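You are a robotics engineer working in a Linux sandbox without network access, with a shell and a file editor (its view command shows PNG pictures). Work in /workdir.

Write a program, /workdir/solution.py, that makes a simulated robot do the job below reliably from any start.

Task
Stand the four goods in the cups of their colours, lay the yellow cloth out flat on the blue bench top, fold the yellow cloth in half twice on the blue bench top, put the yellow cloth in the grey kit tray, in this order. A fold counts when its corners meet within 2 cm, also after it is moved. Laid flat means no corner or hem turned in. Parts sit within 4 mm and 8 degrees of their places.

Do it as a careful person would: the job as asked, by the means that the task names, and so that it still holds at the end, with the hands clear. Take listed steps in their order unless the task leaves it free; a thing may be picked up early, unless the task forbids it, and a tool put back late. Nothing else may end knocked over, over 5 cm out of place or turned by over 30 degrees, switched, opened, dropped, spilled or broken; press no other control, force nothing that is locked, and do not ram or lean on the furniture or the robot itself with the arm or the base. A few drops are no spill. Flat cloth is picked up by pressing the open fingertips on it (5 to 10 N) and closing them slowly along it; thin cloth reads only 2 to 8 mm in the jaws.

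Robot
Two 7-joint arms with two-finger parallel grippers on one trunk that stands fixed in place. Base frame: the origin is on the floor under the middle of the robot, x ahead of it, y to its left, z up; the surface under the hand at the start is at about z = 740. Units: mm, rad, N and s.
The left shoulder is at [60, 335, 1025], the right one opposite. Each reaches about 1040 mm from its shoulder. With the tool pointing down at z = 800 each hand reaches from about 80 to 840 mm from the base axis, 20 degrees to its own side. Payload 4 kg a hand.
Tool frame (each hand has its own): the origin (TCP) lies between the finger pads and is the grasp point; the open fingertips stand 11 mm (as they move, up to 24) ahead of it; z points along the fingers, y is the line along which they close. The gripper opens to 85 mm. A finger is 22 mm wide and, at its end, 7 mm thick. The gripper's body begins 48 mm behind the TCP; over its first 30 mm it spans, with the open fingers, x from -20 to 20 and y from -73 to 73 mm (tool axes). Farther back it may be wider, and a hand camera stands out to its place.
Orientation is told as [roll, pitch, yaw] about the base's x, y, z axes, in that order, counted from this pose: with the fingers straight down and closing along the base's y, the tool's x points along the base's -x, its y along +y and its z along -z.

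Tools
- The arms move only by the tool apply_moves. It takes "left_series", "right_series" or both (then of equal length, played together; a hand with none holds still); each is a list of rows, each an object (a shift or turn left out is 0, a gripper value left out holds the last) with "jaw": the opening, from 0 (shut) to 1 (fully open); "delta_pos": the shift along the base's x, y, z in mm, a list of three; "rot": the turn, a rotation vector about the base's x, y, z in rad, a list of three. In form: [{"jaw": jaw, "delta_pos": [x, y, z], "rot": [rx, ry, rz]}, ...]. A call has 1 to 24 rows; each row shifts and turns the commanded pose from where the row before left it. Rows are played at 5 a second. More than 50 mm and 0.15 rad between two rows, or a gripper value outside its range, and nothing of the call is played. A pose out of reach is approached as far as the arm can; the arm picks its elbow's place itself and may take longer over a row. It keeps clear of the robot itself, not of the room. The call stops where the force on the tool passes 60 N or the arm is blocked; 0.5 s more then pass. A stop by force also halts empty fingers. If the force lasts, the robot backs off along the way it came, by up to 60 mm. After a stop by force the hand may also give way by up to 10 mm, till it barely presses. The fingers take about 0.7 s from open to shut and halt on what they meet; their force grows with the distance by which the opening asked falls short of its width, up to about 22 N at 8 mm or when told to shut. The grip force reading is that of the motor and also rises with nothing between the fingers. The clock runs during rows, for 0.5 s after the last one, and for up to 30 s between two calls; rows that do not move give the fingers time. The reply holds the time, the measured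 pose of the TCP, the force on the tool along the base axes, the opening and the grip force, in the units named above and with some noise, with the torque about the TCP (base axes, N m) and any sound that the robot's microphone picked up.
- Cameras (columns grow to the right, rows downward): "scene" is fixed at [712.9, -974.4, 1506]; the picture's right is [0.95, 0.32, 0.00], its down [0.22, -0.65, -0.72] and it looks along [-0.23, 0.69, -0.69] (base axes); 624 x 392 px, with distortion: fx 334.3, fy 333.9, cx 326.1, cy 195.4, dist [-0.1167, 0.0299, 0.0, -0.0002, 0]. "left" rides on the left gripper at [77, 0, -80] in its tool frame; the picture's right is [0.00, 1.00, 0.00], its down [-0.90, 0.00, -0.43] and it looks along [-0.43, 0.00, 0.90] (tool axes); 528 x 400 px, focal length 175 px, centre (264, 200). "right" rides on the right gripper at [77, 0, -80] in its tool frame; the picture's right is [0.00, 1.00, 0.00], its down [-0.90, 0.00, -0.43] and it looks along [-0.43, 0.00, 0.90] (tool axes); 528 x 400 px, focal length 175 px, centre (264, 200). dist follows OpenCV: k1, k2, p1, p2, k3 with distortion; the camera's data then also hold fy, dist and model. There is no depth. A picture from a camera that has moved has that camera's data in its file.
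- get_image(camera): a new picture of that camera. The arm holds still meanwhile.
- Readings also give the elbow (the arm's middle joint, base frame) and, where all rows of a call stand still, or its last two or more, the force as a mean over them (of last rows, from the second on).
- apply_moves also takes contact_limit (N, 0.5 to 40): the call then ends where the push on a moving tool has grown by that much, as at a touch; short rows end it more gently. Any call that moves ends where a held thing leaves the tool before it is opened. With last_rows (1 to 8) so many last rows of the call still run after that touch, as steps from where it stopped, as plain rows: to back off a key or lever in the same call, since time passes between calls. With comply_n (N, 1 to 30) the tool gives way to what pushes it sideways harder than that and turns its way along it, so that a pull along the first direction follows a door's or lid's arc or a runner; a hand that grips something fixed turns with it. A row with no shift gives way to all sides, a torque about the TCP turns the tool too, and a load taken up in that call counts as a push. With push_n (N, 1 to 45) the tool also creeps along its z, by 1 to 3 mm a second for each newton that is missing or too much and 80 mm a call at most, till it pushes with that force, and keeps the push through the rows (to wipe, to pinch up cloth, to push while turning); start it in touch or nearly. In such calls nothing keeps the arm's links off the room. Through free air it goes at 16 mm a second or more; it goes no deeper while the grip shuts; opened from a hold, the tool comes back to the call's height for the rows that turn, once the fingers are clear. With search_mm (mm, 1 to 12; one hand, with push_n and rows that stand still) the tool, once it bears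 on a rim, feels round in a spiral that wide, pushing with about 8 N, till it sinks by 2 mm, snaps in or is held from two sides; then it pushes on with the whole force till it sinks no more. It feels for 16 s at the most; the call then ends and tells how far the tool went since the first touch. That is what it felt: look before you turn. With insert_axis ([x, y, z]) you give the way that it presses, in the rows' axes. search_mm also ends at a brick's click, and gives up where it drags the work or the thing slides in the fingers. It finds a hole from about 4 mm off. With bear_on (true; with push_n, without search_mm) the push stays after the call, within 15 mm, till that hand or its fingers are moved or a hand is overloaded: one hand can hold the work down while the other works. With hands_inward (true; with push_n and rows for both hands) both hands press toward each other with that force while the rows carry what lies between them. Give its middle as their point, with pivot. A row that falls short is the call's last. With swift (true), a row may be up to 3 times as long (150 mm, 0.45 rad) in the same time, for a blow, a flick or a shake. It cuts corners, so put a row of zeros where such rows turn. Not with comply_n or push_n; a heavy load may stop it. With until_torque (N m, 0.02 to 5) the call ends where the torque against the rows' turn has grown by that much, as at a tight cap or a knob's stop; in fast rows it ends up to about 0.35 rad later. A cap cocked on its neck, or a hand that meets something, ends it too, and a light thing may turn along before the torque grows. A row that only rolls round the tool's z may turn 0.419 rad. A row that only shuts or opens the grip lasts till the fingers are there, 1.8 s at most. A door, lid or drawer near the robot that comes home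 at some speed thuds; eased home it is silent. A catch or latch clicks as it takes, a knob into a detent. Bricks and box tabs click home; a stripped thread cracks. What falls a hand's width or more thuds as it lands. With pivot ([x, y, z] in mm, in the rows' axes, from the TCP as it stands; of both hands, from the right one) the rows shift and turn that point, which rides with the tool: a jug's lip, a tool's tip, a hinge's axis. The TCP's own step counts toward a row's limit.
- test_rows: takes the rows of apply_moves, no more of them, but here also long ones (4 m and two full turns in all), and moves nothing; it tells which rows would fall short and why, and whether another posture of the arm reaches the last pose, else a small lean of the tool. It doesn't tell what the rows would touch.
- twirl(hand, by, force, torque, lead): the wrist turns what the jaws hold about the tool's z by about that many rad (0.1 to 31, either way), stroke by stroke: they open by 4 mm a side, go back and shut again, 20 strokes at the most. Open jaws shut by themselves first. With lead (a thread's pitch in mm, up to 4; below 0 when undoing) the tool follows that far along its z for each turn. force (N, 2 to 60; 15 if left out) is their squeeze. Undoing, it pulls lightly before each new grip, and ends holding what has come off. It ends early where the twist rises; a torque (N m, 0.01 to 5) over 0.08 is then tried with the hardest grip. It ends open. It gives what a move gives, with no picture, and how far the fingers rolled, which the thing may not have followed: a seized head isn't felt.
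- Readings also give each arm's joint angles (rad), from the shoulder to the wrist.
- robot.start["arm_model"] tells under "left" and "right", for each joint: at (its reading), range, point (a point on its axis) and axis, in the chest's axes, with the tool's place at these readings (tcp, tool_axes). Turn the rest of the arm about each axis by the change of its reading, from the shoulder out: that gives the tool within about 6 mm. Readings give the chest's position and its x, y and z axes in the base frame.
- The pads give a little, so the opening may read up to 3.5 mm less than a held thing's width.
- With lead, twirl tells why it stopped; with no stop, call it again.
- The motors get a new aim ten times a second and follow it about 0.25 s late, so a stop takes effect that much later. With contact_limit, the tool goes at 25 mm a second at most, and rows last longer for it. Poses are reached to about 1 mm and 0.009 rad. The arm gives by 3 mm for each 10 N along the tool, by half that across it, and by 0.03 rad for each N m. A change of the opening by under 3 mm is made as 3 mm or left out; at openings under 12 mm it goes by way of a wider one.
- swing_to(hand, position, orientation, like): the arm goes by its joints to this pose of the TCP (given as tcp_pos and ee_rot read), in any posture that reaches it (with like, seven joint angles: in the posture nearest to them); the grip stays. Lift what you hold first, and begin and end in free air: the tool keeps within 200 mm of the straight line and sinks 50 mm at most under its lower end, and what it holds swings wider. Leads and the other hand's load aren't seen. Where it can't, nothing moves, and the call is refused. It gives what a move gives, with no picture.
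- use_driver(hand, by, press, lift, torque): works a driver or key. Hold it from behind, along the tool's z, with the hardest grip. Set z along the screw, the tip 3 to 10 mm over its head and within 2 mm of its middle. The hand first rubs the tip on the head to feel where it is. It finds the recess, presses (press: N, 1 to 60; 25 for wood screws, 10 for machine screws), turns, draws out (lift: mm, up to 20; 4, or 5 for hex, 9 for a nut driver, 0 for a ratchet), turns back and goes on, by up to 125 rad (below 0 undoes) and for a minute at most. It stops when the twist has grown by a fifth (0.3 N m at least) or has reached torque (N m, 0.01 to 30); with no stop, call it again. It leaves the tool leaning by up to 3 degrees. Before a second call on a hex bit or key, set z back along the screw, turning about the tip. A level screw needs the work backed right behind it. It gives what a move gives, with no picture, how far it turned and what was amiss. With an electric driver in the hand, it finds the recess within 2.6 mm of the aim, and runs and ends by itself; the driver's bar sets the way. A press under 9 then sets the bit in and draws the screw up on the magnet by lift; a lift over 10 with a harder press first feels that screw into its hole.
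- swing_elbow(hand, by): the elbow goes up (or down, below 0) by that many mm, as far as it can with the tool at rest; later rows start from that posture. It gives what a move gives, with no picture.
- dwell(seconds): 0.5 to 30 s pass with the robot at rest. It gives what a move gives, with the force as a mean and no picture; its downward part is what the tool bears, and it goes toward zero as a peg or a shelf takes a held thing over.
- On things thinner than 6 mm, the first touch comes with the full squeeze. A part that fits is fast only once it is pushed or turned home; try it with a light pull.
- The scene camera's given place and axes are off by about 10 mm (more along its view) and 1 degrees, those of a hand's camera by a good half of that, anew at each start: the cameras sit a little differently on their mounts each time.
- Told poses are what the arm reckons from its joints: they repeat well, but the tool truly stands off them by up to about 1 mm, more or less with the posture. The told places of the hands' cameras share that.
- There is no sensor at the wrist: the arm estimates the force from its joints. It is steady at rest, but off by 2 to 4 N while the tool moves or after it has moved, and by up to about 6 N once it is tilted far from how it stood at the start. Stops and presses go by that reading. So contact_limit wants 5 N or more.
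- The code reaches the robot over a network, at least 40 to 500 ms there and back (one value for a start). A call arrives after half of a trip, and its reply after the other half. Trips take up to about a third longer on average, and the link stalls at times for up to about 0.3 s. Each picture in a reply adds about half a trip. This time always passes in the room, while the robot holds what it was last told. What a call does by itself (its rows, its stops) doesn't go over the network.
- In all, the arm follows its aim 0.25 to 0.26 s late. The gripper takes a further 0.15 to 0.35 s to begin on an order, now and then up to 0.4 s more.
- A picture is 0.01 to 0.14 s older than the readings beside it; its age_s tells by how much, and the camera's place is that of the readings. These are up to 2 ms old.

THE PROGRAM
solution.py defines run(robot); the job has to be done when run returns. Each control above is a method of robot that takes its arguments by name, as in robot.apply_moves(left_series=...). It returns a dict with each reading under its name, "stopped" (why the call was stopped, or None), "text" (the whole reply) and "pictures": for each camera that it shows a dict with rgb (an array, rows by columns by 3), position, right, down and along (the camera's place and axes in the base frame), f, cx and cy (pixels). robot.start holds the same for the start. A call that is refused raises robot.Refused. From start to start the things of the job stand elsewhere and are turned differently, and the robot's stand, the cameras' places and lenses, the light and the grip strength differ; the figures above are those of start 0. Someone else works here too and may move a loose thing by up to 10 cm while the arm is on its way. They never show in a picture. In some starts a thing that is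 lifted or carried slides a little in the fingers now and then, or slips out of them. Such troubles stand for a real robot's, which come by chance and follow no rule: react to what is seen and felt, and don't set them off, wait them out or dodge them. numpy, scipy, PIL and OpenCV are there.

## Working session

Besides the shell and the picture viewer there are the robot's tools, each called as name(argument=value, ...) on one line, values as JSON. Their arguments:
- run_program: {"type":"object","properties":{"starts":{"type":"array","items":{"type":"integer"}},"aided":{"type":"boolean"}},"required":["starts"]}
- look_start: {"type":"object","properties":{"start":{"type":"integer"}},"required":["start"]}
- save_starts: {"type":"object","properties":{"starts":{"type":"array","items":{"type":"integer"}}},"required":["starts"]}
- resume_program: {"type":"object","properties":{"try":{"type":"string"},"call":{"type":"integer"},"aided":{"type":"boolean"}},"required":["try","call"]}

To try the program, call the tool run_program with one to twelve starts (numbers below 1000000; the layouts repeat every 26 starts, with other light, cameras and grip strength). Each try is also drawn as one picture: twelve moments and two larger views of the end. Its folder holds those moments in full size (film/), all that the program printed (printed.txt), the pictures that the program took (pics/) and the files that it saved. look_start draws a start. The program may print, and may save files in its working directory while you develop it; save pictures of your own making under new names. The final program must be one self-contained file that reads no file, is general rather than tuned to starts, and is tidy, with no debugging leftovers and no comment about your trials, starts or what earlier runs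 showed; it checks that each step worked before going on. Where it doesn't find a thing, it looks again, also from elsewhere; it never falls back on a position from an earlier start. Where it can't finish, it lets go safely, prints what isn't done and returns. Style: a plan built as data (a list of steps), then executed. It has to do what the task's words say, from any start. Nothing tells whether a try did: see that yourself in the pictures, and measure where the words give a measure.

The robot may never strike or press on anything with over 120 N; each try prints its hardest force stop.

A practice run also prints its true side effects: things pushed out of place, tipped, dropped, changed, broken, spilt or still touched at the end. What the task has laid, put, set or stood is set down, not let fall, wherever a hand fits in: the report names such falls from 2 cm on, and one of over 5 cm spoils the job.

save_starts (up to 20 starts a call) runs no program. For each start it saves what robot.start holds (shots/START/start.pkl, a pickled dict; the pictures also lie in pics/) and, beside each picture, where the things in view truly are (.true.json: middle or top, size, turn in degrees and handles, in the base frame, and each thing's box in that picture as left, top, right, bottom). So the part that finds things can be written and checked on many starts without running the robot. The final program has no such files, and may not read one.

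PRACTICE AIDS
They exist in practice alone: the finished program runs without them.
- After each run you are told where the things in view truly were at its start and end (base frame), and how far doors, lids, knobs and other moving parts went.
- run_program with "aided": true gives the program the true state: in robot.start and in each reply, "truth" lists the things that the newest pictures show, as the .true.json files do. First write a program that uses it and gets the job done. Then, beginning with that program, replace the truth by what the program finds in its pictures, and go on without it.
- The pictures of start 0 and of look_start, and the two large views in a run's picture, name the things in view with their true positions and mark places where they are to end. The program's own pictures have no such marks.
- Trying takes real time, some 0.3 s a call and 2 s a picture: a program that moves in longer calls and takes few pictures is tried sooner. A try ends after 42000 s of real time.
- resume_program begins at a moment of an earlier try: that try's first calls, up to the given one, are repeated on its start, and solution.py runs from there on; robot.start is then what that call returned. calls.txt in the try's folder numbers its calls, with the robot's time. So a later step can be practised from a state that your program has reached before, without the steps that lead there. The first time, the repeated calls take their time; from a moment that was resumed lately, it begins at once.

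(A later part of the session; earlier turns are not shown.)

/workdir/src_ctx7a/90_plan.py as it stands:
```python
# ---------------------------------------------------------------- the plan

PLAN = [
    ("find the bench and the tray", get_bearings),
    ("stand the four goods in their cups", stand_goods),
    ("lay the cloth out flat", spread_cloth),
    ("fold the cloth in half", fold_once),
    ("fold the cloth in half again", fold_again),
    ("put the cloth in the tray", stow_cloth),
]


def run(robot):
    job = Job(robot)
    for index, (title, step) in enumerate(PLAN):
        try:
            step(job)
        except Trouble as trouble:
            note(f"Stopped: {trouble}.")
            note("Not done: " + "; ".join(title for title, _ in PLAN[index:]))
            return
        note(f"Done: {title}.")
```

```bash
cd /workdir && cat src/76_fold.py
```

```text
# ---------------------------------------------------------------- folding the cloth and stowing it

def side_middle(outline, k):
    """Where the outline crosses the line between the middles of its frame's side k and the opposite one,
    and the inward direction there."""
    middles = (outline.frame + np.roll(outline.frame, -1, 0)) / 2
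    inward = unit(middles[(k + 2) % 4] - middles[k])
    offsets = outline.points - middles[k]
    close = (np.abs(cross(offsets, inward)) < 30) & (offsets @ inward < 60)
    return middles[k] + inward * (np.median(offsets[close] @ inward) if close.any() else 0.0), inward


def plan_fold(job, k, inset, opening, splay, lays_for):
    """The lift by the middles of side k and the opposite one, or None if the arms cannot make it."""
    grips = [Grip(point + inset * inward, heading(inward), opening)
             for point, inward in (side_middle(job.cloth, side % 4) for side in (k, k + 2))]
    hold, lay, comfort = best_hold(job, grips, lays_for, splay)
    debug("comfort", comfort)
    return Lift("fold", hold, lay, (CLOTH - opening) / 2) if comfort >= 0 else None


def plan_first_fold(job):
    """Turned in the air by most of a quarter turn, the cloth lies right for both hands at the next fold."""
    def handy(ends, direction):
        return sum(np.maximum(np.linalg.norm(ends - 55 * direction - SHOULDER[hand][:2], axis=1) - 690, 0)
                   for hand in HANDS)

    sides = np.roll(job.cloth.frame, -1, 0) - job.cloth.frame
    return plan_fold(job, int(abs(sides[0, 1]) > abs(sides[1, 1])), 12.0, min(VAR["w1"] + 8 * job.missed_folds, 82.0), 0.0,
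                     lambda hold: plan_lays(job, [0.35], hold.span, CLOTH, [270, 240], wish=handy))


def plan_second_fold(job):
    """Only a wide grip takes both layers."""
    def by_the_tray(ends, _):
        return 0.4 * np.linalg.norm(ends - job.tray.point(CLOTH_BAY, 0) - [50, 320], axis=1)

    return plan_fold(job, int(np.argmax(job.cloth.sides[:2])), 17.0, 82.0, 0.15,
                     lambda hold: plan_lays(job, [np.pi / 2], hold.span, CLOTH / 2, [250, 220], [1], by_the_tray))


def has_size(outline, length, width):
    sides = np.sort(outline.sides)
    debug("size?", outline.spread, outline.sides, outline.corner_gaps, outline.raggedness)
    return np.abs(sides - [width, width, length, length]).max() < 25


def fold(job, lift, length, width):
    """Lift the cloth so that it hangs in two equal halves, lay it down like that, and check its new size."""
    if not lift:
        raise Trouble("the cloth lies out of reach")
    _, hold, lay, hanging = lift
    debug_hold(hold, lay)
    if not pinch(job, hold):
        job.missed_folds += 1
        raise Trouble("the fingers missed the cloth")
    hang_and_lay(job, hold, lay, hanging, 9.0)
    open_hands(job, {hand: 28 * lay.direction for hand in HANDS}, 50.0)
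    job.go({hand: Pose(job.arms.pos(hand) + at(SIDE[hand] * 50 * along(lay.heading), 50.0)) for hand in HANDS})
    job.cloth_place, job.crease = lay.end - 55 * lay.direction, lay.direction
    look_at_cloth(job, "folded")
    if not has_size(job.cloth, length, width):
        raise Trouble("the fold is uneven")


def fold_once(job):
    fold(job, plan_first_fold(job), CLOTH, CLOTH / 2)


def fold_again(job):
    fold(job, plan_second_fold(job), CLOTH / 2, CLOTH / 2)


def tow_path(start, inward, behind, bay, entry):
    """Places, heights and headings for a hand that tows cloth, of which the length behind trails, in a curve
    to the tray and over its wall."""
    controls = np.array([start, start - 110 * inward, bay - 260 * entry, bay - 130 * entry])
    shares = np.linspace(0, 1, 13)[1:, None]
    curve = np.hstack([(1 - shares) ** 3, 3 * (1 - shares) ** 2 * shares, 3 * (1 - shares) * shares ** 2, shares ** 3]) @ controls
    last = (behind - 36) / 2
    way = [(xy, min(norm(xy - start) * 1.5, 95.0)) for xy in curve]
    way += [(bay - 80 * entry, 90.0), (bay + (last - 30) * entry, 30.0), (bay + last * entry, 13.0)]
    tail, angles = start + behind * inward, [heading(-inward)]
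    for xy, _ in way:
        angles.append(angles[-1] + wrap(heading(xy - tail) - angles[-1]))
        tail = xy - 0.7 * behind * along(angles[-1])
    angles[-2:] = [angles[-1] + wrap(heading(entry) - angles[-1])] * 2
    return [(at(xy, BENCH_Z + z), angle) for (xy, z), angle in zip(way, angles[1:])]


def stow_cloth(job):
    """Take the folded cloth by its crease and draw it over the tray's wall into its bay."""
    job.go({"left": PARKED["left"]})
    find_tray(job)
    edge, inward = min((side_middle(job.cloth, k) for k in range(4)), key=lambda side: side[1] @ job.crease)
    start, bay = edge + 36 * inward, job.tray.point(CLOTH_BAY, 0)
    behind = 2 * (job.cloth.middle - edge) @ inward - 36
    options = []
    for side, twist in itertools.product((-np.pi / 2, 0, np.pi / 2), (np.pi / 2, -np.pi / 2)):
        entry = along(job.tray.yaw + side)
        hold = Hold({CARRIER: Grip(edge + 8 * inward, heading(-inward) + twist, 56.0, 28 * inward)})
        path = tow_path(start, inward, behind, bay, entry)
        poses = [reaching(CARRIER, tip, angle + twist) for tip, angle in path]
        comfort = min(roll_room(CARRIER, [hold.open_poses(5)[CARRIER]] + poses), hand_gap(poses[-1], job.obstacles()) - 3, 10)
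        detour = np.linalg.norm(np.diff([tip for tip, _ in path], axis=0), axis=1).sum()
        options.append((comfort - 0.1 * detour, hold, poses, entry))
    _, hold, poses, entry = max(options, key=lambda option: option[0])
    debug("comfort", [round(option[0]) for option in options], entry)
    if not pinch(job, hold):
        raise Trouble("the fingers missed the cloth")
    legs = [{CARRIER: pose, "step": 25} for pose in poses]
    job.go(*legs[:4]); debug_look(job, hold, "towing")
    job.go(*legs[4:]); debug_look(job, hold, "towed")
    open_hands(job, {CARRIER: 20 * entry}, 40.0)
    job.cloth, whole = trace_cloth(job.look_from(CARRIER, viewpoint(CARRIER, bay, 930.0, facing(CARRIER, bay, 0.5))), TRAY_FLOOR_Z + 5)
    debug_tell(job, "stowed", job.cloth)
    if not job.cloth or job.tray.distance(job.cloth.points).max() > 0:
        raise Trouble("the cloth is not all in the tray")
    job.cloth_place = job.cloth.middle
    if not has_size(job.cloth, CLOTH / 2, CLOTH / 2):
        raise Trouble("the folds have shifted")
```

```bash
cd /workdir && cat src/72_cloth_hands.py
```

```text
# ---------------------------------------------------------------- handling the cloth

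# The fingers close across the yaw, from the opening, while the hand shifts by the level vector draw.
Grip = namedtuple("Grip", "xy yaw opening draw", defaults=(np.zeros(2),))
# A straight pull that lays hanging cloth down; the heading points from the right hand to the left one.
Lay = namedtuple("Lay", "end direction heading travel")

PARKED = {"left": Pose(np.array([470.0, 360.0, 950.0]), tool(np.pi), JAW_MAX),
          "right": Pose(np.array([460.0, -450.0, 950.0]), tool(-2.6), JAW_MAX)}


def reaching(hand, tip, yaw, jaw=0.0, splay=np.zeros(2), level=False):
    """The pose with the fingertips at tip, leant from or toward the shoulder as far as the arm requires;
    if level, only in the way that keeps both fingertips at one height."""
    outward = unit((tip - SHOULDER[hand])[:2])
    if posture(hand, tip, FINGERS_DOWN).span < 450:
        outward = -outward
    if level:
        outward = along(yaw) * np.copysign(1.0, along(yaw) @ outward)
    poses = []
    for lean in np.arange(0.0, 0.6 if level else 1.2, 0.04):
        rot = tool(yaw, 0.0, splay + lean * outward)
        pose = Pose(tip - rot[:, 2] * fingertip(jaw), rot, jaw)
        arm = posture(hand, pose.pos, rot)
        slack = min(714 - arm.span, arm.span - 290, 200 * (1.88 - arm.bend), 200 * (arm.bend - 0.33))
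        if slack > 0:
            return pose
        poses.append((slack - 20 * lean, pose))
    return max(poses, key=lambda option: option[0])[1]


def slant(pose):
    return float(np.arccos(np.clip(-pose.rot[2, 2], -1, 1)))


def overhead(xy, distance):
    """A pose from which the left hand's camera sees what lies round xy, clear of its own fingers."""
    for lean in np.arange(0.0, 0.7, 0.05):
        rot = tool(np.pi, 0.0, lean * unit(xy - SHOULDER["left"][:2]))
        pose = Pose(at(xy, BENCH_Z) - rot @ np.array([77 - 0.1 * distance, 0, distance - 80]), rot, JAW_MAX)
        if ease("left", pose.pos, rot) > 0:
            break
    return pose


def look_at_cloth(job, label="seen"):
    """Find the whole outline of the cloth, first where it is expected and then along the bench."""
    bench, xy, outline = job.bench, job.cloth_place, None
    places = [np.array([(bench.near + bench.far) / 2 - 60, bench.left - y]) for y in (300, 550, 750)]
    for distance in (420, 460, 500, 500, 500, 500):
        xy = np.clip(xy, [300, -200], [720, bench.left - 200])
        job.shift({"left": overhead(xy, distance), "right": PARKED["right"]})
        outline, whole = trace_cloth(job.look("left"))
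        if whole or not outline and not places:
            break
        xy = outline.middle if outline else places.pop(0)
    if not outline:
        raise Trouble("the cloth was not found")
    job.cloth, job.cloth_place = outline, outline.middle
    debug_tell(job, label, job.cloth)


def cloth_room(job, points):
    """How far points lie inside the part of the bench where the hands can work on the cloth."""
    cups = np.array([job.tray.cup(colour) for colour in CUPS])
    to_cups = np.linalg.norm(points[..., None, :] - cups, axis=-1).min(-1)
    return np.min([(job.bench.margins(points) - [20, 60, 12, 130]).min(-1), job.tray.distance(points) - 40, to_cups - 95], 0)


def clearance(job, poses):
    """How far the hands in these poses stay from the tray, the goods and the walls, less a margin."""
    points = job.obstacles()
    return min(min(hand_gap(pose, points[np.linalg.norm(points - pose.pos, axis=1) < 220]), job.wall_gap(pose) - 10) - 8
               for pose in poses)


def plan_lays(job, angles, span, width, travels, signs=(1, -1), wish=None):
    """Lays with these headings that have room on the bench, those that are easiest to reach first. The function
    wish adds costs for the places where they might end."""
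    bench = job.bench
    ends = np.stack(np.meshgrid(np.arange(max(bench.near, 255), bench.far, 10.0), np.arange(-200, 420, 10.0)), -1).reshape(-1, 2)
    border = np.array([(a, b) for a in np.linspace(0, 1, 6) for b in np.linspace(-0.5, 0.5, 5) if a in (0, 1) or abs(b) == 0.5])
    options = []
    for angle, sign, travel in itertools.product(angles, signs, travels):
        line, direction = along(angle), sign * across(along(angle))
        # The cloth's lower edge first touches the bench some way after the start.
        swept = ends[:, None] + (15 - border[:, :1] * (0.9 * travel + 15)) * direction + border[:, 1:] * width * line
        cost = 4 * np.maximum(-cloth_room(job, swept).min(1), 0) + 0.6 * (max(travels) - travel) + 100 * abs(angle - angles[0])
        for hand, (back, most) in itertools.product(HANDS, ((0, 690), (0.8 * travel, 760), (travel, 820))):
            tips = ends - back * direction + SIDE[hand] * span / 2 * line
            distance = np.linalg.norm(tips - SHOULDER[hand][:2], axis=1)
            cost += (0.5 * np.maximum(distance - most, 0) + 0.03 * distance) * (1 if span else 0.3)
            cost += 0.5 * np.maximum(400 - distance, 0) + 2 * np.maximum(260 - tips[:, 0], 0)
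            cost += 4 * np.maximum(138 - bench.margins(tips)[:, 1], 0)
        if wish:
            cost += wish(ends, direction)
        options.append((cost.min(), Lay(ends[cost.argmin()], direction, angle, travel)))
    return [lay for _, lay in sorted(options, key=lambda option: option[0])]


class Hold:
    """Grips for one hand or both, and the poses in which the hands carry the cloth by them."""

    def __init__(self, grips, splay=0.0):
        self.grips, self.splay, self.slack = grips, splay, 0.0
        tips = {hand: grip.xy + grip.draw for hand, grip in grips.items()}
        line = tips["left"] - tips["right"] if len(grips) == 2 else np.zeros(2)
        self.middle, self.span = np.mean(list(tips.values()), 0), norm(line)
        self.heading = np.pi / 2 + wrap(heading(line) - np.pi / 2)

    def poses(self, middle, height, angle, jaw=0.0, wider=0.0, level=False):
        return {hand: reaching(hand, at(middle + SIDE[hand] * (self.span + self.slack + wider) / 2 * along(angle), BENCH_Z + height),
                               grip.yaw + angle - self.heading, jaw, -SIDE[hand] * self.splay * along(angle), level)
                for hand, grip in self.grips.items()}

    def open_poses(self, height):
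        return {hand: reaching(hand, at(grip.xy, BENCH_Z + height), grip.yaw, grip.opening,
                               -SIDE[hand] * self.splay * along(self.heading), level=True)
                for hand, grip in self.grips.items()}

    def comfort(self, job, lay):
        """How well the arms can take these grips and make the lay with them; below 0 they cannot."""
        start = lay.end - lay.travel * lay.direction
        stages = [self.open_poses(5), self.poses((self.middle + start) / 2, 150, (self.heading + lay.heading) / 2),
                  self.poses(start, 200, lay.heading), self.poses(lay.end, 10, lay.heading)]
        comforts = [ease(hand, pose.pos, pose.rot) for poses in (stages[0], stages[-1]) for hand, pose in poses.items()]
        comforts += [2 * arm_gap(poses) for poses in stages + [self.poses(self.middle, 60, self.heading), hovering(stages[0])] if len(poses) == 2]
        comforts += [3 * clearance(job, poses.values()) for poses in (stages[0], stages[2], stages[3])]
        comforts += [roll_room(hand, [poses[hand] for poses in stages]) for hand in self.grips]
        return min(comforts) + 0.02 * np.minimum(comforts, 150).mean()


def best_hold(job, grips, lays_for, splay=0.0):
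    """Share two grips out to the hands, or give one to the left, and turn each hand the way that suits it best.
    Returns the hold, the first of its lays that the arms can make, and their comfort."""
    options = []
    for order in itertools.permutations(grips):
        hold = Hold(dict(zip(HANDS, order)), splay)
        if abs(hold.heading - np.pi / 2) > 1.9:
            continue
        turned = [Hold({hand: grip._replace(yaw=grip.yaw + flip) for hand, grip, flip in zip(HANDS, order, flips)}, splay)
                  for flips in itertools.product((0, np.pi), repeat=len(grips))]
        for lay in lays_for(hold)[:6]:
            options.append(max(((each, lay, each.comfort(job, lay)) for each in turned), key=lambda option: option[2]))
            if options[-1][2] > 0:
                break
    return max(options, key=lambda option: option[2])


def holding(job):
    return [hand for hand in HANDS if 0.7 < job.arms.opening(hand) < 18]


def hovering(poses):
    """The poses raised over the goods, with the hands a little farther apart."""
    return {hand: pose._replace(pos=pose.pos + [0, 30 * SIDE[hand] * (len(poses) - 1), 145]) for hand, pose in poses.items()}


def approach(job, poses):
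    """Bring the hands from above to just over these poses, and park a hand that has none."""
    job.shift({**PARKED, **hovering(poses)})
    job.go({hand: pose._replace(pos=pose.pos + 40 * UP) for hand, pose in poses.items()},
           {**{hand: pose._replace(pos=pose.pos + 11 * np.sin(slant(pose)) * UP) for hand, pose in poses.items()}, "step": 15})


def pinch(job, hold):
    """Press the open fingertips on the cloth and close them along it. Returns whether all grips took;
    if not, the hands let go."""
    arms, grips = job.arms, hold.grips
    approach(job, hold.open_poses(5 + (TRAY_FLOOR_Z - BENCH_Z) * (job.tray.distance(hold.middle) < 0)))
    rows = int(np.ceil(max(grip.opening for grip in grips.values()) / 13))
    shares = np.r_[np.linspace(0, 1, rows + 1), 1, 1]
    if arms.move(*({hand: Pose(arms.pos(hand) + share * at(grip.draw, 0.0), None, (1 - share) * grip.opening)
                    for hand, grip in grips.items()} for share in shares), push_n=7.0):
        arms.move({**{hand: Pose(jaw=0.0) for hand in grips}, "rows": 4}, push_n=7.0)
    debug("pinched", [arms.opening(hand) for hand in grips], [round(arms.tip(hand)[2]) for hand in grips])
    if set(holding(job)) == set(grips):
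        return True
    open_hands(job, {hand: -at(grip.draw, 0.0)[:2] for hand, grip in grips.items()}, 50.0)
    return False


def hang_and_lay(job, hold, lay, length, last_height):
    """Lift the cloth, of which this length hangs down, and pull it along the lay while lowering it, at first
    so gently that the bench draws its lower edge back."""
    def leg(back, height, step=25, **options):
        return {**hold.poses(lay.end - back * lay.direction, height, lay.heading, **options), "step": step}

    start = lay.end - lay.travel * lay.direction
    legs = [{**hold.poses(hold.middle, 50, hold.heading, wider=-hold.slack, level=True), "step": 25}]
    for share in np.linspace(0, 1, 5)[1:]:
        legs.append({**hold.poses(hold.middle + share ** 2 * (start - hold.middle), 50 + (length - 35) * min(1.5 * share, 1),
                                  hold.heading + share * (lay.heading - hold.heading), wider=(share - 1) * hold.slack), "step": 40})
    job.go(*legs, {"rows": 4})
    debug_look(job, hold, "hanging")
    knee = 0.7 * length
    back = min(1.15 * knee, 0.62 * lay.travel)
    job.go(leg(back, knee), leg((back + 25) / 2, knee / 2 + 14), leg(25, last_height + 14, level=True), leg(0, last_height, 15, level=True))
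    if set(holding(job)) != set(hold.grips):
        raise Trouble("the cloth slipped out of the fingers")


def open_hands(job, shifts, opening):
    """Open the fingers while the hands shift by their level vectors, and lift them off."""
    here = {hand: job.arms.pos(hand) for hand in shifts}
    legs = [{hand: Pose(here[hand] + share * at(shift, 0.0), None, share * opening) for hand, shift in shifts.items()}
            for share in (1 / 3, 2 / 3, 1, 1)]
    job.go(*legs, {**{hand: Pose(here[hand] + at(1.3 * shift, 70.0)) for hand, shift in shifts.items()}, "step": 24})


def free_hands(job):
    """Set down whatever cloth the hands still hold, where the bench is clear, and open them."""
    hands = holding(job)
    empty = [hand for hand in HANDS if hand not in hands]
    if empty:
        job.arms.move({hand: Pose(jaw=45.0) for hand in empty}, {}, {hand: job.rise(hand)[hand] for hand in empty})
    if hands:
        job.arms.move({"left": Pose(), **{hand: PARKED[hand] for hand in empty}})
        hold = Hold({hand: Grip(job.arms.tip(hand)[:2], yaw_of(job.arms.rot(hand)), 0.0) for hand in hands}, 0.15)
        lay = plan_lays(job, [np.pi / 2], 200, 300, [250], [1])[0]
        height = job.arms.tip(hands[0])[2] - BENCH_Z
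        if height > 70:
            job.arms.move(hold.poses(hold.middle, height, hold.heading), hold.poses(lay.end - 200 * lay.direction, height, hold.heading),
                          {**hold.poses(lay.end, 20, hold.heading), "step": 30})
        open_hands(job, {hand: np.zeros(2) for hand in hands}, 45.0)
    job.unwind()
```

```bash
cd /workdir && cat src/70_cloth_seen.py src/73_smooth.py
```

```text
# ---------------------------------------------------------------- the cloth's outline

CLOTH = 315.0    # side of the square cloth
SPACING = 2.0    # between the points of an outline


def cross(a, b):
    return a[..., 0] * b[..., 1] - a[..., 1] * b[..., 0]


class Outline:
    """The cloth's silhouette on a level surface, as evenly spaced points that run anticlockwise."""

    def __init__(self, points):
        points = gaussian_filter1d(points, 0.8, axis=0, mode="wrap")
        area = cross(points, np.roll(points, -1, 0)).sum() / 2
        loop = np.r_[points, points[:1]][::int(np.sign(area))]
        run = np.r_[0, np.cumsum(np.linalg.norm(np.diff(loop, axis=0), axis=1))]
        self.points = np.stack([np.interp(np.arange(0, run[-1], SPACING), run, loop[:, k]) for k in (0, 1)], 1)
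        self.area = abs(float(area))
        moments = cv2.moments(self.points.astype(np.float32))
        self.middle = np.array([moments["m10"], moments["m01"]]) / moments["m00"]

    @property
    def spread(self):
        """The share of the cloth's full area that it covers."""
        return self.area / CLOTH ** 2

    def angles(self, arm):
        """The inner angle at every point, between the points that far before and after it."""
        steps = int(arm / SPACING)
        before, after = (np.roll(self.points, shift, 0) - self.points for shift in (steps, -steps))
        return np.arctan2(cross(after, before), (after * before).sum(1)) % (2 * np.pi)

    @cached_property
    def corners(self):
        """Indices of the points where the outline bends sharply outward."""
        angles = (self.angles(10.0) + self.angles(24.0) + self.angles(44.0)) / 3
        return np.flatnonzero((angles == minimum_filter1d(angles, 17, mode="wrap")) & (angles < 2.5))

    def between(self, first, last):
        """The points from one index on to another."""
        return self.points[(first + np.arange((last - first) % len(self.points) + 1)) % len(self.points)]

    def depth(self, xy):
        """How far a point lies inside the outline."""
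        return cv2.pointPolygonTest(self.points.astype(np.float32), tuple(map(float, xy)), True)

    @cached_property
    def frame(self):
        """The four corners, anticlockwise, of the quadrilateral whose sides fit the outline best."""
        corners = cv2.boxPoints(cv2.minAreaRect(self.points.astype(np.float32))).astype(float)
        corners = corners[::int(np.sign(cross(corners[1] - corners[0], corners[2] - corners[1])))]
        for _ in range(3):
            sides = np.roll(corners, -1, 0) - corners
            offsets = self.points[:, None] - corners
            nearest = np.abs(cross(sides, offsets) / np.linalg.norm(sides, axis=1)).argmin(1)
            shares = (offsets * sides).sum(2) / (sides ** 2).sum(1)
            lines = []
            for k in range(4):
                points = self.points[(nearest == k) & (np.abs(shares[:, k] - 0.5) < 0.42)]
                points = points if len(points) > 5 else corners[[k, (k + 1) % 4]]
                lines.append(cv2.fitLine(points.astype(np.float32), cv2.DIST_L1, 0, 0.01, 0.01).reshape(2, 2))
            if any(abs(cross(lines[k - 1][0], lines[k][0])) < 0.5 for k in range(4)):
                break
            corners = np.array([p + u * cross(q - p, v) / cross(u, v)
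                                for (u, p), (v, q) in zip(lines[-1:] + lines, lines)], float)
        return corners

    @property
    def sides(self):
        return np.linalg.norm(np.roll(self.frame, -1, 0) - self.frame, axis=1)

    @property
    def corner_gaps(self):
        """How far the outline stays from each corner of its frame."""
        return np.linalg.norm(self.points[:, None] - self.frame, axis=2).min(0)

    @property
    def raggedness(self):
        """The greatest distance from the outline to its frame."""
        frame = self.frame.astype(np.float32)
        return max(abs(cv2.pointPolygonTest(frame, tuple(point), True)) for point in self.points)


def trace_cloth(view, level=BENCH_Z + 2):
    """The outline of the largest yellow patch in a picture (or None), and whether all of it shows."""
    count, labels, stats, _ = cv2.connectedComponentsWithStats(cv2.morphologyEx(view.mask("yellow"), cv2.MORPH_CLOSE, disc(1)))
    if count < 2 or stats[1:, cv2.CC_STAT_AREA].max() < 300:
        return None, False
    patch = (labels == 1 + stats[1:, cv2.CC_STAT_AREA].argmax()).astype(np.uint8)
    pixels, normals = view.outline(patch)
    if len(pixels) < 30:
        return None, False
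    beyond = pixels + 4 * normals
    fingers = (sample(view.hsv[..., 1], beyond) < 0.2) & (beyond[:, 1] > 0.55 * view.size[1])
    whole = view.inside(cv2.findNonZero(patch)[:, 0], 5).all() and fingers.sum() < 4
    return Outline(view.on_level(pixels, level)), bool(whole)
# ---------------------------------------------------------------- smoothing the cloth with the fingertips

BLUNT = 10.0    # a corner of the outline that stays this far from its frame's corner may be turned in


def stroke_poses(hand, way, yaw):
    """Poses of one orientation with the shut fingertips just above the places along a way."""
    rot = max((reaching(hand, at(xy, BENCH_Z), yaw) for xy in way), key=slant).rot
    return [Pose(at(xy, BENCH_Z + 5) - rot[:, 2] * fingertip(0.0), rot, 0.0) for xy in way]


def stroke_options(job, hand, way):
    """The hand's poses along a way at its three best yaws, as (comfort, poses)."""
    options = []
    for twist in np.arange(8) * np.pi / 4:
        poses = stroke_poses(hand, way, heading(way[-1] - way[0]) + twist)
        comfort = min(30.0, 3 * clearance(job, poses), *(ease(hand, pose.pos, pose.rot) for pose in poses))
        options.append((comfort - 6 * abs(np.cos(twist)) - 25 * slant(poses[0]) - 100 * (comfort < 0), poses))
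    return sorted(options, key=lambda option: -option[0])[:3]


def plan_strokes(job, ways):
    """Share two ways out to the hands and turn each hand as suits it best. Returns the comfort and the poses."""
    options = []
    for order in itertools.permutations(ways):
        choices = [stroke_options(job, hand, way) for hand, way in zip(HANDS, order)]
        for (first, left), (second, right) in itertools.product(*choices):
            pairs = [dict(zip(HANDS, poses)) for poses in zip(left, right)]
            gap = min(map(arm_gap, pairs + [hovering(pairs[0]), hovering(pairs[-1])]))
            options.append((first + second + min(gap, 20) - 100 * (gap < 0), {"left": left, "right": right}))
    return max(options, key=lambda option: option[0])


def brush(job, k):
    """Sweep a fingertip outward just above the cloth's corner k, which turns a flap on top of it out,
    and press that flat."""
    arms, corner, gap = job.arms, job.cloth.frame[k], job.cloth.corner_gaps[k]
    way = [corner + depth * unit(job.cloth.middle - corner) for depth in (2 * gap + 28, 12, 7)]
    comfort, hand, poses = max(((comfort - 20 * arm_cost, hand, poses) for arm_cost, hand in enumerate(HANDS)
                                for comfort, poses in stroke_options(job, hand, way)), key=lambda option: option[0])
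    if comfort < -50:
        return
    debug_stroke({hand: poses})
    approach(job, {hand: poses[0]})
    job.go({hand: Pose(), "rows": 3}, push_n=3.0)
    shift = arms.pos(hand) - poses[0].pos + VAR["lift"] * UP
    job.go({hand: Pose(poses[0].pos + shift)}, {hand: Pose(poses[1].pos + shift), "step": 8})
    job.go({hand: Pose(poses[2].pos + shift), "rows": 4}, push_n=5.0)
    job.go({hand: Pose(arms.pos(hand) + 40 * UP), "step": 20}, hovering({hand: poses[2]}))
    look_at_cloth(job)


def corner_spot(outline, k, depth):
    """The place nearest to the frame's corner k that lies this deep inside the outline."""
    corner = outline.frame[k % 4]
    grid = corner + np.stack(np.meshgrid(*[np.arange(-120.0, 121, 3)] * 2), -1).reshape(-1, 2)
    for xy in grid[np.argsort(np.linalg.norm(grid - corner, axis=1))]:
        if outline.depth(xy) >= depth:
            return xy
    return outline.middle


def plan_tow(job, outline, k):
    """Poses for both hands that draw the cloth away by the corners of side k, or None if there is no room for it."""
    first, second = (corner_spot(outline, k + j, 15.0) for j in (0, 1))
    edge = unit(second - first)
    outward = -across(edge)
    wider = np.clip((CLOTH - 35 - norm(second - first)) / 2, 0, 10) * edge
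    for distance in (90.0, 65.0, 40.0):
        if cloth_room(job, outline.frame[[k, (k + 1) % 4]] + distance * outward).min() > -12:
            comfort, poses = plan_strokes(job, [[xy, xy + distance / 2 * outward + side * wider, xy + distance * outward + side * wider]
                                               for xy, side in ((first, -1), (second, 1))])
            if comfort > -50:
                return poses
    return None


def tow(job, k):
    """Press the shut fingertips on the corners of side k and draw the cloth along, which straightens all that trails."""
    arms, poses = job.arms, plan_tow(job, job.cloth, k)
    if not poses:
        return
    debug_stroke(poses)
    approach(job, {hand: path[0] for hand, path in poses.items()})
    job.go({**{hand: Pose() for hand in HANDS}, "rows": 3}, push_n=4.5)
    shifts = {hand: arms.pos(hand) - path[0].pos for hand, path in poses.items()}
    job.go(*({**{hand: Pose(path[k].pos + shifts[hand]) for hand, path in poses.items()}, "step": 12} for k in (1, 2)), push_n=4.5)
    job.go({**{hand: Pose(arms.pos(hand) + 40 * UP) for hand in HANDS}, "step": 20},
           hovering({hand: path[-1] for hand, path in poses.items()}))
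    job.cloth_place = job.cloth.middle + (poses["left"][-1].pos - poses["left"][0].pos)[:2]
    look_at_cloth(job)


def lies_flat(outline):
    """Whether the outline is the cloth's whole square, with no corner or hem turned in."""
    debug("flat?", outline.spread, outline.sides, outline.corner_gaps, outline.raggedness)
    return (outline.spread > 0.965 and outline.sides.min() > CLOTH - 12 and outline.corner_gaps.max() < BLUNT
            and outline.raggedness < 8)


def smooth_cloth(job, last):
    """Tow the laid cloth back, to the sides and forward while that may help, each time after brushing the blunt
    corners on that side. Returns whether a corner stays blunt all the same, and so is turned under."""
    def corners_toward(way):
        k = int(np.argmax(cross(way, np.roll(job.cloth.frame, -1, 0) - job.cloth.frame)))
        return [k, (k + 1) % 4]

    def brushed(k):
        return any(unit(job.cloth.frame[k] - job.cloth.middle) @ way > 0.7 for way in brushings)

    def blunt(k):
        return BLUNT <= job.cloth.corner_gaps[k] < 30 and job.cloth.spread > 0.8

    direction, brushings = last.lay.direction if last else along(0.0), []
    for way, least in zip((-direction, across(direction), -across(direction), direction), (0.72, 0.85, 0.88, 0.9)):
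        for end in (0, 1):
            k = corners_toward(way)[end]
            if blunt(k) and not brushed(k):
                brushings.append(unit(job.cloth.frame[k] - job.cloth.middle))
                brush(job, k)
        if lies_flat(job.cloth) or job.cloth.spread < least or last and last.kind == "turn":
            break
        if job.cloth.corner_gaps[corners_toward(way)].max() < 24:
            tow(job, corners_toward(way)[0])
        if job.cloth.spread > 0.93 and any(blunt(k) and brushed(k) for k in range(4)):
            return True
    return False
```

```bash
cd /workdir && cat src/74_spread.py src/90_plan.py exp/dbg.py
```

```text
# ---------------------------------------------------------------- spreading the cloth

# One lift and lay: by a "tip" alone, by the two ends of the "length", or by the corners of an "edge";
# a "turn" is a lift by an edge after which the cloth is laid the other side up.
Lift = namedtuple("Lift", "kind hold lay length")


def tip_grip(outline, index, opening=48.0):
    """A grip that closes across a tip of the outline."""
    tip = outline.points[index]
    flanks = outline.points[(index + np.r_[-22:-8, 9:23]) % len(outline.points)]
    inward = unit(flanks.mean(0) - tip)
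    return Grip(tip + 26 * inward, heading(inward), opening)


def flank_grip(outline, index, partner, opening):
    """A grip on the edge beside a tip, on the side that lies farther from the line to the partner tip."""
    points = outline.points
    flanks = [points[(index + way * np.array([26, 36, 46])) % len(points)][::way] for way in (1, -1)]
    axis = unit(points[partner] - points[index])
    before, place, after = max(flanks, key=lambda flank: abs(cross(axis, flank[1] - points[index])))
    inward = across(unit(after - before))
    return Grip(place + 12 * inward, heading(inward), opening)


def corner_grip(outline, index, partner, opening):
    """A grip at a corner that closes along the edge toward the partner corner, with the inner finger at rest."""
    if outline.angles(50.0)[index] < 1.2:
        return tip_grip(outline, index)
    corner = outline.points[index]
    edge = unit(outline.points[partner] - corner)
    inward = across(edge) * np.sign(cross(edge, outline.middle - corner))
    xy = corner + edge * (opening / 2 + 5) + 11 * inward
    for _ in range(20):
        inner, outer = (outline.depth(xy + side * opening / 2 * edge) for side in (1, -1))
        if inner < 8:
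            xy = xy + 1.5 * inward
        elif outer < 4:
            xy = xy + 1.5 * edge
    return Grip(xy, heading(inward), opening, opening / 2 * edge)


def edge_pairs(outline, last):
    """Pairs of corners, as (cost, first, second), ordered by how much they look like the ends of one of the
    cloth's own edges. What trailed in the last lay hung lowest, so it is a true corner."""
    points, angles = outline.points, outline.angles(30.0)
    ahead = points @ last.lay.direction if last else np.zeros(len(points))
    ahead = (ahead - ahead.min()) / (200 if outline.spread > 0.92 else 15)
    pairs = []
    for first, second in itertools.permutations(outline.corners, 2):
        chord = points[second] - points[first]
        offsets = cross(outline.between(first, second) - points[first], unit(chord))
        if 210 < norm(chord) < 345 and offsets.max() < 70:
            cost = max(CLOTH - 5 - norm(chord), 3 * (norm(chord) - CLOTH - 8), 0) / 25
            cost += offsets.max() / 12 - offsets.min() / 25 + ahead[[first, second]].min()
            bluntness = np.maximum(np.abs(angles[[first, second]] - np.pi / 2) - 0.2, 0).sum()
            pairs.append((cost + bluntness * (2 if outline.spread > 0.6 else 1), first, second))
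    return sorted(pairs)


def lift_by_two(job, kind, grips):
    """The lift by two grips, laid sideways on, or None if the arms cannot make it."""
    def lays_for(hold):
        body = cross(along(hold.heading), job.cloth.middle - hold.middle)
        signs = [np.sign(body) * (1 if kind == "turn" else -1)] if abs(body) > 40 else [1, -1]
        angles = np.pi / 2 + np.array([0, 0.3, -0.3])
        return plan_lays(job, angles, hold.span, max(hold.span, CLOTH), [460, 400, 340], signs)

    hold, lay, comfort = best_hold(job, grips, lays_for)
    debug("comfort", comfort)
    return Lift(kind, hold, lay, 295 * min(1.0, 295 / hold.span)) if comfort > 0 and hold.span > 165 else None


def lift_by_edge(job, kind, last, limit, opening):
    outline = job.cloth
    for cost, first, second in edge_pairs(outline, last)[:4]:
        debug("pair", cost, outline.points[first].round(), outline.points[second].round())
        grips = [corner_grip(outline, first, second, opening), corner_grip(outline, second, first, opening)]
        lift = cost < limit and lift_by_two(job, kind, grips)
        if lift:
            lift.hold.slack = np.clip(CLOTH - 8 - norm(outline.points[first] - outline.points[second]), 0, 14)
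            return lift
    return None


def lift_by_length(job, last, opening):
    """One grip is taken beside the blunter end, so that the two free corners do not come to lie on each other."""
    outline, points = job.cloth, job.cloth.points
    distances = np.linalg.norm(points[:, None] - points, axis=2)
    ends = np.unravel_index(distances.argmax(), distances.shape)
    if distances.max() < 290:
        return None
    if last.kind == "tip":
        sharp, blunt = sorted(ends, key=lambda end: -points[end] @ last.lay.direction)
    else:
        sharp, blunt = sorted(ends, key=lambda end: outline.angles(60.0)[end])
    second = flank_grip(outline, blunt, sharp, opening) if distances.max() > 350 else tip_grip(outline, blunt)
    return lift_by_two(job, "length", [tip_grip(outline, sharp), second])


def lift_by_tip(job, last, opening):
    """The lift by the tip that trailed last, else by another one, else by a place within the outline."""
    outline = job.cloth
    merits = np.linalg.norm(outline.points - outline.middle, axis=1) - 12 * outline.angles(24.0)
    if last:
        merits -= outline.points @ last.lay.direction
    tips = sorted({*outline.corners, merits.argmax()}, key=lambda index: -merits[index])
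    grips = [tip_grip(outline, index, opening) for index in tips[:4]]
    grips += [Grip((point + outline.middle) / 2, yaw, opening)
              for point in [outline.middle, *outline.points[tips[:4]]] for yaw in job.tray.yaw + np.array([0, np.pi / 2])]
    lays = plan_lays(job, [0.0, -0.5], 0.0, 220, [490, 450, 410], [1])
    for grip in grips:
        hold, lay, comfort = best_hold(job, [grip], lambda _: lays)
        if comfort > -5 and outline.depth(grip.xy) > 0:
            return Lift("tip", hold, lay, 410.0)
    raise Trouble("the cloth lies out of reach")


def next_lift(job, history, misses, turn_over):
    """Choose how to lift the cloth next. Hung from one tip, it shows a true corner; hung by its length, a second
    one next to it; hung by these two, it opens. A narrow grip takes the top layer alone but may miss."""
    spread, last, kinds = job.cloth.spread, (history or [None])[-1], [lift.kind for lift in history]
    opening = (44.0 if spread > 0.85 else 40.0 if spread > 0.56 else 36.0) + 5 * min(misses, 4)
    lift = turn_over and lift_by_edge(job, "turn", last, 9.0, opening)
    if spread > 0.8 or spread > 0.56 and kinds[-6:] != ["edge"] * 6 or kinds[-1:] == ["length"]:
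        lift = lift or lift_by_edge(job, "edge", last, 9.0, opening)
    elif kinds[-1:] != ["edge"]:
        lift = lift_by_edge(job, "edge", last, 1.2, opening)
    # Where the first rounds have not opened the cloth, it is hung from two tips in turn.
    second_tip = kinds.count("tip") > 2 and kinds[-1] == "tip" != kinds[-2]
    if not lift and kinds[-1:] != ["length"] and "tip" in kinds[-3:] and not second_tip:
        lift = lift_by_length(job, last, opening)
    return lift or lift_by_tip(job, last, (40.0 if kinds.count("tip") > 1 else 48.0) + 6 * min(misses, 5))


def spread_cloth(job):
    """Lift and lay the cloth, each time by better corners, and smooth it until it lies flat and ready to fold."""
    history, misses = [], 0
    for _ in range(40):
        try:
            look_at_cloth(job)
            turned_under = smooth_cloth(job, history[-1] if history else None)
            if lies_flat(job.cloth) and plan_first_fold(job):
                return
            lift = next_lift(job, history, misses, turned_under)
            debug_hold(lift.hold, lift.lay, lift.kind)
            if not pinch(job, lift.hold):
                misses += 1
                continue
            hang_and_lay(job, lift.hold, lift.lay, lift.length, 12.0)
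            open_hands(job, {hand: SIDE[hand] * norm(grip.draw) * along(lift.lay.heading)
                             for hand, grip in lift.hold.grips.items()}, 56.0)
            history, misses = history + [lift], 0
            job.cloth_place = lift.lay.end - lift.length / 2 * lift.lay.direction
        except Trouble as trouble:
            note(f"The cloth needs another try: {trouble}.")
            free_hands(job)
            history, misses = [], misses + 1
            if misses > 7:
                break
    raise Trouble("the cloth does not lie flat")
# ---------------------------------------------------------------- the plan

def stand_clear(job):
    """Check that the goods still stand in their cups, and take the hands away."""
    check_cups(job)
    if len(job.seated) < len(GOODS):
        stand_goods(job)
    job.shift(PARKED)


# After trouble in a step, the hands let go by its release, and the plan goes on so many steps back.
Step = namedtuple("Step", "title action release back tries")

PLAN = [
    Step("find the bench and the tray", get_bearings, Job.unwind, back=0, tries=2),
    Step("stand the four goods in their cups", stand_goods, free_carrier, back=0, tries=3),
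    Step("lay the cloth out flat", spread_cloth, free_hands, back=0, tries=2),
    Step("fold the cloth in half", fold_once, free_hands, back=1, tries=5),
    Step("fold the cloth in half again", fold_again, free_hands, back=2, tries=4),
    Step("put the cloth in the tray", stow_cloth, free_hands, back=3, tries=3),
    Step("check the tray and stand clear", stand_clear, free_carrier, back=0, tries=2),
]


def run(robot):
    job, index, failures = Job(robot), 0, [0] * len(PLAN)
    while index < len(PLAN):
        step = PLAN[index]
        try:
            step.action(job)
            note(f"Done: {step.title}.")
            index += 1
        except Trouble as trouble:
            note(f"Could not {step.title}: {trouble}.")
            with contextlib.suppress(Trouble):
                step.release(job)
            failures[index] += 1
            if failures[index] == step.tries:
                with contextlib.suppress(Trouble):
                    job.shift(PARKED)
                note("Not done: " + "; ".join(step.title for step in PLAN[index:]) + ".")
                return
            index -= step.back
# ======== dev helpers for the cloth stage
import os
_LIMIT = 900
VAR = dict(w1=48.0, lift=3.0)
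def truth(job):
    for e in _LOG[::-1]:
        for t in e[1].get('truth') or []:
            if 'own_corners' in t: return t
def debug_tell(job, label, outline=None):
    t = truth(job)
    if not t: note(label, 'call', len(_LOG) - 1); return
    c = np.array(t['own_corners'])
    d = [norm(c[k] - c[(k + 1) % 4]) for k in range(4)] + [norm(c[0] - c[2]), norm(c[1] - c[3])]
    note(label, 'call', len(_LOG) - 1, c.astype(int).tolist(), np.round(d).astype(int).tolist(), 'open', t['lies_open'], 'top', t['top_z'])
def debug_look(job, hold, label):
    pass
def debug_hold(hold, lay, kind='fold'):
    note('hold', len(_LOG) - 1, {h: [*np.round(g.xy, 1).tolist(), round(float(g.yaw), 2), g.opening] for h, g in hold.grips.items()}, 'span', hold.span, 'lay', lay.end, lay.direction, lay.travel, kind, 'slack', hold.slack)
def debug_stroke(poses):
    note('stroke', [[(p.pos + p.rot[:, 2] * fingertip(0.0))[:2].round().astype(int).tolist() for p in path] for path in poses.values()], 'comfort', 0, [round(slant(p[0]), 2) for p in poses.values()])
def soft_goods(job):
    try: stand_goods(job)
    except Trouble as t: note('goods failed', t); free_carrier(job)
PLAN[1] = PLAN[1]._replace(action=soft_goods)
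```

```bash
cd /workdir && cat dev/story.py dev/seq.py dev/zoom.py dev/hook.py dev/build.sh; python dev/story.py 026
```

```text
# usage: story.py NNN : one line per start with the sequence of actions and the unevenness after each
import sys,re,glob; sys.path.insert(0,'/workdir/dev'); from lib import *
def events(run):
    L,cams,V,b,t=loadc(run); txt=open(f'/workdir/runs/{run}/dbg.txt').read().split('\n'); out=[]; act=dict(kind='start'); var={}
    for l in txt:
        m=re.match(r'## (seen|folded|stowed) call (\d+)',l)
        if m:
            v=[v for v in V if v.i<=int(m[2])][-1]; o,_=trace_cloth(v); tr=thing(v.truth,'cloth','own_corners')
            out.append(dict(act,label=m[1],o=o,v=v,c=np.array(tr['own_corners']) if tr else None,t=v.state['t'])); act=dict(kind='-')
        elif l.startswith('## var'): var=eval(l[7:],{'np':np})
        elif l.startswith('## hold'):
            m=re.match(r"## hold \d+ (\{.*?\}) span (\S+) lay \[.*?\] \[(.*?)\] (\d+) (\w+) slack (\S+)",l)
            act=dict(kind=m[5],var=var,grips=eval(m[1],{'np':np}),span=float(m[2]),d=np.array(m[3].split(),float),travel=int(m[4]),slack=float(m[6]))
        elif l.startswith('## stroke'): w=np.array(eval(re.match(r'## stroke (\[.*\]) comfort',l)[1])); act=dict(kind='tow' if len(w)==2 else 'b',ways=w)
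        elif 'pinched' in l:
            act['jaws']=eval(re.search(r'\[.*?\]',l)[0])
            if min(act['jaws'])<=0.7 or max(act['jaws'])>=18: act['kind']+='MISS'
        elif 'another try' in l: act['kind']+='!'+l.split(': ',1)[1][:22].replace(' ','_')
        elif l.startswith('## Could not') or l.startswith('## goods failed'): act['kind']+='!!'+l.split(':',1)[-1][1:26].replace(' ','_')
    return out
if __name__=='__main__':
    for d in sorted(glob.glob(f'/workdir/runs/{sys.argv[1]}_start*')):
        E=events(os.path.basename(d)); s=''
        for e in E:
            if not e['o']: s+=' none'; continue
            u=unevenness(e['o']); k=e['kind']; k={'turn':'U','tip':'T','length':'L','edge':'E','tow':'w','start':'S'}.get(k,k)
            if k=='E' and e['var'].get('kind'): k+=e['var']['kind'][0]+str(int(e['var']['flap']))+':'
            if e['label']!='seen' and e['c'] is not None:
                D=np.sort([norm(a-b) for a,b in itertools.combinations(e['c'],2)]); s+=f" {e['label'][0].upper()}{k if '!' in k else ''}["+('%.0f,%.0f'%tuple(D[:2]) if e['o'].spread>0.4 else '%.0f'%D[-1])+']'; continue
            if u<1 and e['c'] is not None: k+='<%.0f>'%min(norm(e['c'][0]-e['c'][2]),norm(e['c'][1]-e['c'][3]))
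            s+=f" {k}{e['o'].spread*100:.0f}"+(f"({u:.1f})" if e['o'].spread>0.9 else '')+('*' if u<1 else '')
        print(os.path.basename(d)[4:],'t%d-%d'%(E[0]['t'],E[-1]['t']) if E else '',s)
# usage: seq.py cols scale RUN[:from:to]... : top views of every 'seen'/'folded'/'stowed' with the grips chosen next
import sys,re; sys.path.insert(0,'/workdir/dev'); from lib import *
ims=[]
for a in sys.argv[3:]:
    run,*rng=a.split(':'); L,cams,V,b,t=loadc(run); txt=open(f'/workdir/runs/{run}/dbg.txt').read()
    ev=re.findall(r"## (seen|folded|stowed) call (\d+)|## hold \d+ (\{.*?\}) span.*?lay \[.*?\] (\[.*?\])|## var (.*)|## stroke (\[.*\]) comfort (\S+)",txt)
    out=[]
    for lab,call,hold,d,var,ways,comf in ev:
        if lab:
            v=[v for v in V if v.i<=int(call)][-1]; o,_=trace_cloth(v); c=o.middle if o else v.eye[:2]
            im=topview(v,c=c); cv2.putText(im,f'{run[4:]} {lab} #{v.i} {o.spread if o else 0:.2f}',(4,18),0,0.65,(255,255,255),2); out.append(im)
        elif hold and out:
            draw_grips(out[-1],{h:Grip(np.array(g[:2]),g[2],g[3]) for h,g in eval(hold,{'np':np}).items()},c)
            d=np.array(d[1:-1].split(),float); cv2.arrowedLine(out[-1],(40,420),tuple((np.array([40,420])-30*d[::-1]).astype(int).tolist()),(255,255,255),2)
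        elif ways and out and float(comf)>-50:
            for w in np.array(eval(ways)):
                px=lambda q:tuple(int(x) for x in (c+230-q)[::-1]); cv2.circle(out[-1],px(w[0]),7,(0,0,255),2); cv2.line(out[-1],px(w[0]),px(w[-1]),(0,0,255),1)
        elif var and out: cv2.putText(out[-1],re.sub(r"[{}' ]",'',var),(80,450),0,0.55,(255,255,255),1)
    ims+=out[slice(*[int(x) if x else None for x in rng])] if rng else out
tile(ims,int(sys.argv[1]),sc=float(sys.argv[2]))
# usage: zoom.py cols RUN call:corner ... : close top views of a true corner
import sys,re; sys.path.insert(0,'/workdir/dev'); from lib import *
ims=[]
for a in sys.argv[2:]:
    if '_' in a: run=a; L,cams,V,b,t=loadc(run); continue
    i,k=map(int,a.split(':')); v=[v for v in V if v.i<=i][-1]; T=thing(v.truth,'cloth'); p=np.array(T['own_corners'][k])
    im=topview(v,c=p[:2],half=65,cell=0.5); g=cv2.cvtColor(im,cv2.COLOR_BGR2GRAY).astype(float); m=np.median(g[g>np.percentile(g,55)])
    im=np.clip(im*(np.clip(1+2.2*(g-m)/m,0.3,1.5)/np.maximum(g/m,0.2)*(g>0.72*m)+(g<=0.72*m))[...,None],0,255).astype('uint8')
    cv2.putText(im,f'{run[9:]} #{v.i} c{k} z{int(p[2])}',(4,16),0,0.5,(255,255,255),1); ims.append(im)
tile(ims,int(sys.argv[1]))
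# ======== dev only
import pickle as _pk, time as _tm, traceback as _tb
np.set_printoptions(precision=2, suppress=True, linewidth=220)
_f = open('dbg.txt', 'w'); _LOG = []
def _fmt(x):
    if isinstance(x, (float, np.floating)): return '%.2f' % x
    if isinstance(x, (Tray, Bench)): return str(np.array(x))
    return str(x)
def debug(*a): print('   ', *map(_fmt, a), file=_f, flush=True)
def note(*a): print('##', *map(_fmt, a), file=_f, flush=True)
class _Rec:
    def __init__(s, r): s._r = r; s.start = r.start; s.Refused = r.Refused; _LOG.append(('start', r.start, {}))
    def __getattr__(s, n):
        def f(**k):
            t = _tm.time(); r = getattr(s._r, n)(**k); _LOG.append((n, r, k))
            o = {a: b for a, b in k.items() if 'series' not in a}
            if 'left_tcp_pos' in r:
                hs = [h for h in HANDS if h + '_series' in k or k.get('hand') == h]
                print(len(_LOG) - 1, 't%.1f' % r['t'], n if n != 'apply_moves' else 'mv%d' % len(k[hs[0] + '_series']), o or '',
                      *['%s%s w%.1f F%s e%d' % (h[0], np.round(r[h + '_tcp_pos']).astype(int).tolist(), r[h + '_gripper_width'], np.round(r[h + '_contact_force']).astype(int).tolist(), r[h + '_elbow'][1]) for h in hs],
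                      r['stopped'] or '', *[f'{a}: {b}' for a, b in r.items() if 'reach' in a or 'sound' in a or 'heard' in a], file=_f, flush=True)
            else: print(len(_LOG) - 1, n, o, file=_f, flush=True)
            if r.get('t', 0) > globals().get('_LIMIT', 1e9): raise RuntimeError('dev time limit')
            return r
        return f
_run = run
_JOBS = []; _init0 = Job.__init__
def _init1(self, robot): _JOBS.append(self); _init0(self, robot)
Job.__init__ = _init1
def run(robot):
    t = _tm.time()
    try: _run(_Rec(robot))
    except Exception: print(_tb.format_exc(), file=_f, flush=True); print('CRASH')
    finally:
        print('wall %.0f cpu %.0f' % (_tm.time() - t, _tm.process_time()), file=_f, flush=True)
        _pk.dump(_LOG, open('log.pkl', 'wb'))
        j = _JOBS[0]
        _pk.dump(dict(cams={h: vars(c) for h, c in j.cameras.items()}, bench=tuple(j.bench), tray=tuple(j.tray)), open('job.pkl', 'wb'))
#!/bin/bash
# usage: build.sh [extra files inserted before the hook]
cd /workdir; (for f in src/*.py "$@" dev/hook.py; do cat $f; echo; echo; done) > solution.py; python3 -m py_compile solution.py
start52 t174-489  S24 tipMISS23 T54 lengthMISS54 L56 E94(3.8) b98(3.5) w<442>100(0.5)* F[19,28] F[25] S[28]
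start53 t176-886  S24 T36 L46 edgeMISS44 E52 L46 E94(2.6) b95(3.1) w99(2.0) U84 b85 E94(2.6) b94(2.6) w97(2.2) b97(3.1) E93(2.7) b93(2.5) U84 b84 E96(2.0) b98(2.5) U81 E94(2.8) b96(2.8) U75 E93(3.7) b98(2.3) w99(1.7) b99(2.1) U80 b81
start54 t155-475  S20 T35 L39 edgeMISS38 T29 L56 E94(2.6) w<439>99(0.9)* F[6,19] F[31] S[34]
start55 t183-431  start!stopped_in_row_5_(righ24 T53 L57 E91(3.1) b91(3.0) b91(3.0) w<441>100(0.8)* F[5,16] F[19] S[11]
start56 t285-884  start!stopped_in_row_11_(rig22 T34 L46 E71 E87 b88 w87 w96(2.5) U81 b82 E35 T34 L46 E78 E89 b92(3.9) b93(3.7) U78 E93(2.0) b98(1.8) w99(1.1) b<425>99(0.7)* F[7,18] F[36] S[35]
start57 t167-432  S20 T40 L49 E97(1.4) b97(1.0) w<440>99(0.9)* F[6,20] F[29] S[25]
start58 t268-892  start!stopped_in_row_8_(righ!stopped_in_row_19_(rig19 T33 L53 edgeMISS54 E57 E84 w87 w94(3.3) b92(3.9) b93(4.2) w90(5.0) w91(5.0) T35 lengthMISS34 L31 T25 T44 L33 E38 L27 T38 T44 L41 E48
start59 t154-881  S20 T42 L38 E65 E37 T31 L40 edgeMISS38 E68 T35 T33 L33 E25 L31 E53 T46 T38 L57 E90(3.0) b93(2.7) w96(2.3) U80 b81 E93(2.7) b94(2.0) U73
start60 t161-622  start!stopped_in_row_5_(righ22 T27 T57 E71 edge!the_cloth_slipped_out_34 T33 L35 E59 E91(3.5) b91(3.5) b96(2.4) U79 edgeMISS82 b83 E94(2.7) w99(1.2) b<428>99(1.0)* F[12,16] F[36] S[39]
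start61 t140-732  S20 T51 L44 E47 L45 E40 T35 L31 edgeMISS31 E51 L49 E81 b89 w89 w89 w97(1.8) U81 b84 E95(2.5) w98(1.2) b99(1.1) w<432>99(0.9)* F[6,7] F[25] S[30]
start62 t133-624  S22 T32 L61 E92(2.6) b94(2.2) b93(3.0) E95(3.2) b95(3.3) w99(1.3) turnMISS98(1.3) b98(1.3) U85 b85 E96(2.3) b99(1.1) w99(1.1) b<438>99(0.7)* F[8,12] F[32] S[21]
start63 t232-579  start!stopped_in_row_16_(rig!!air_blower19 T34 L52 E69 E92(3.5) b96(3.5) U80 E93(3.5) b94(3.4) b<439>99(0.9)* F[6,10] F[26] S[38]
```

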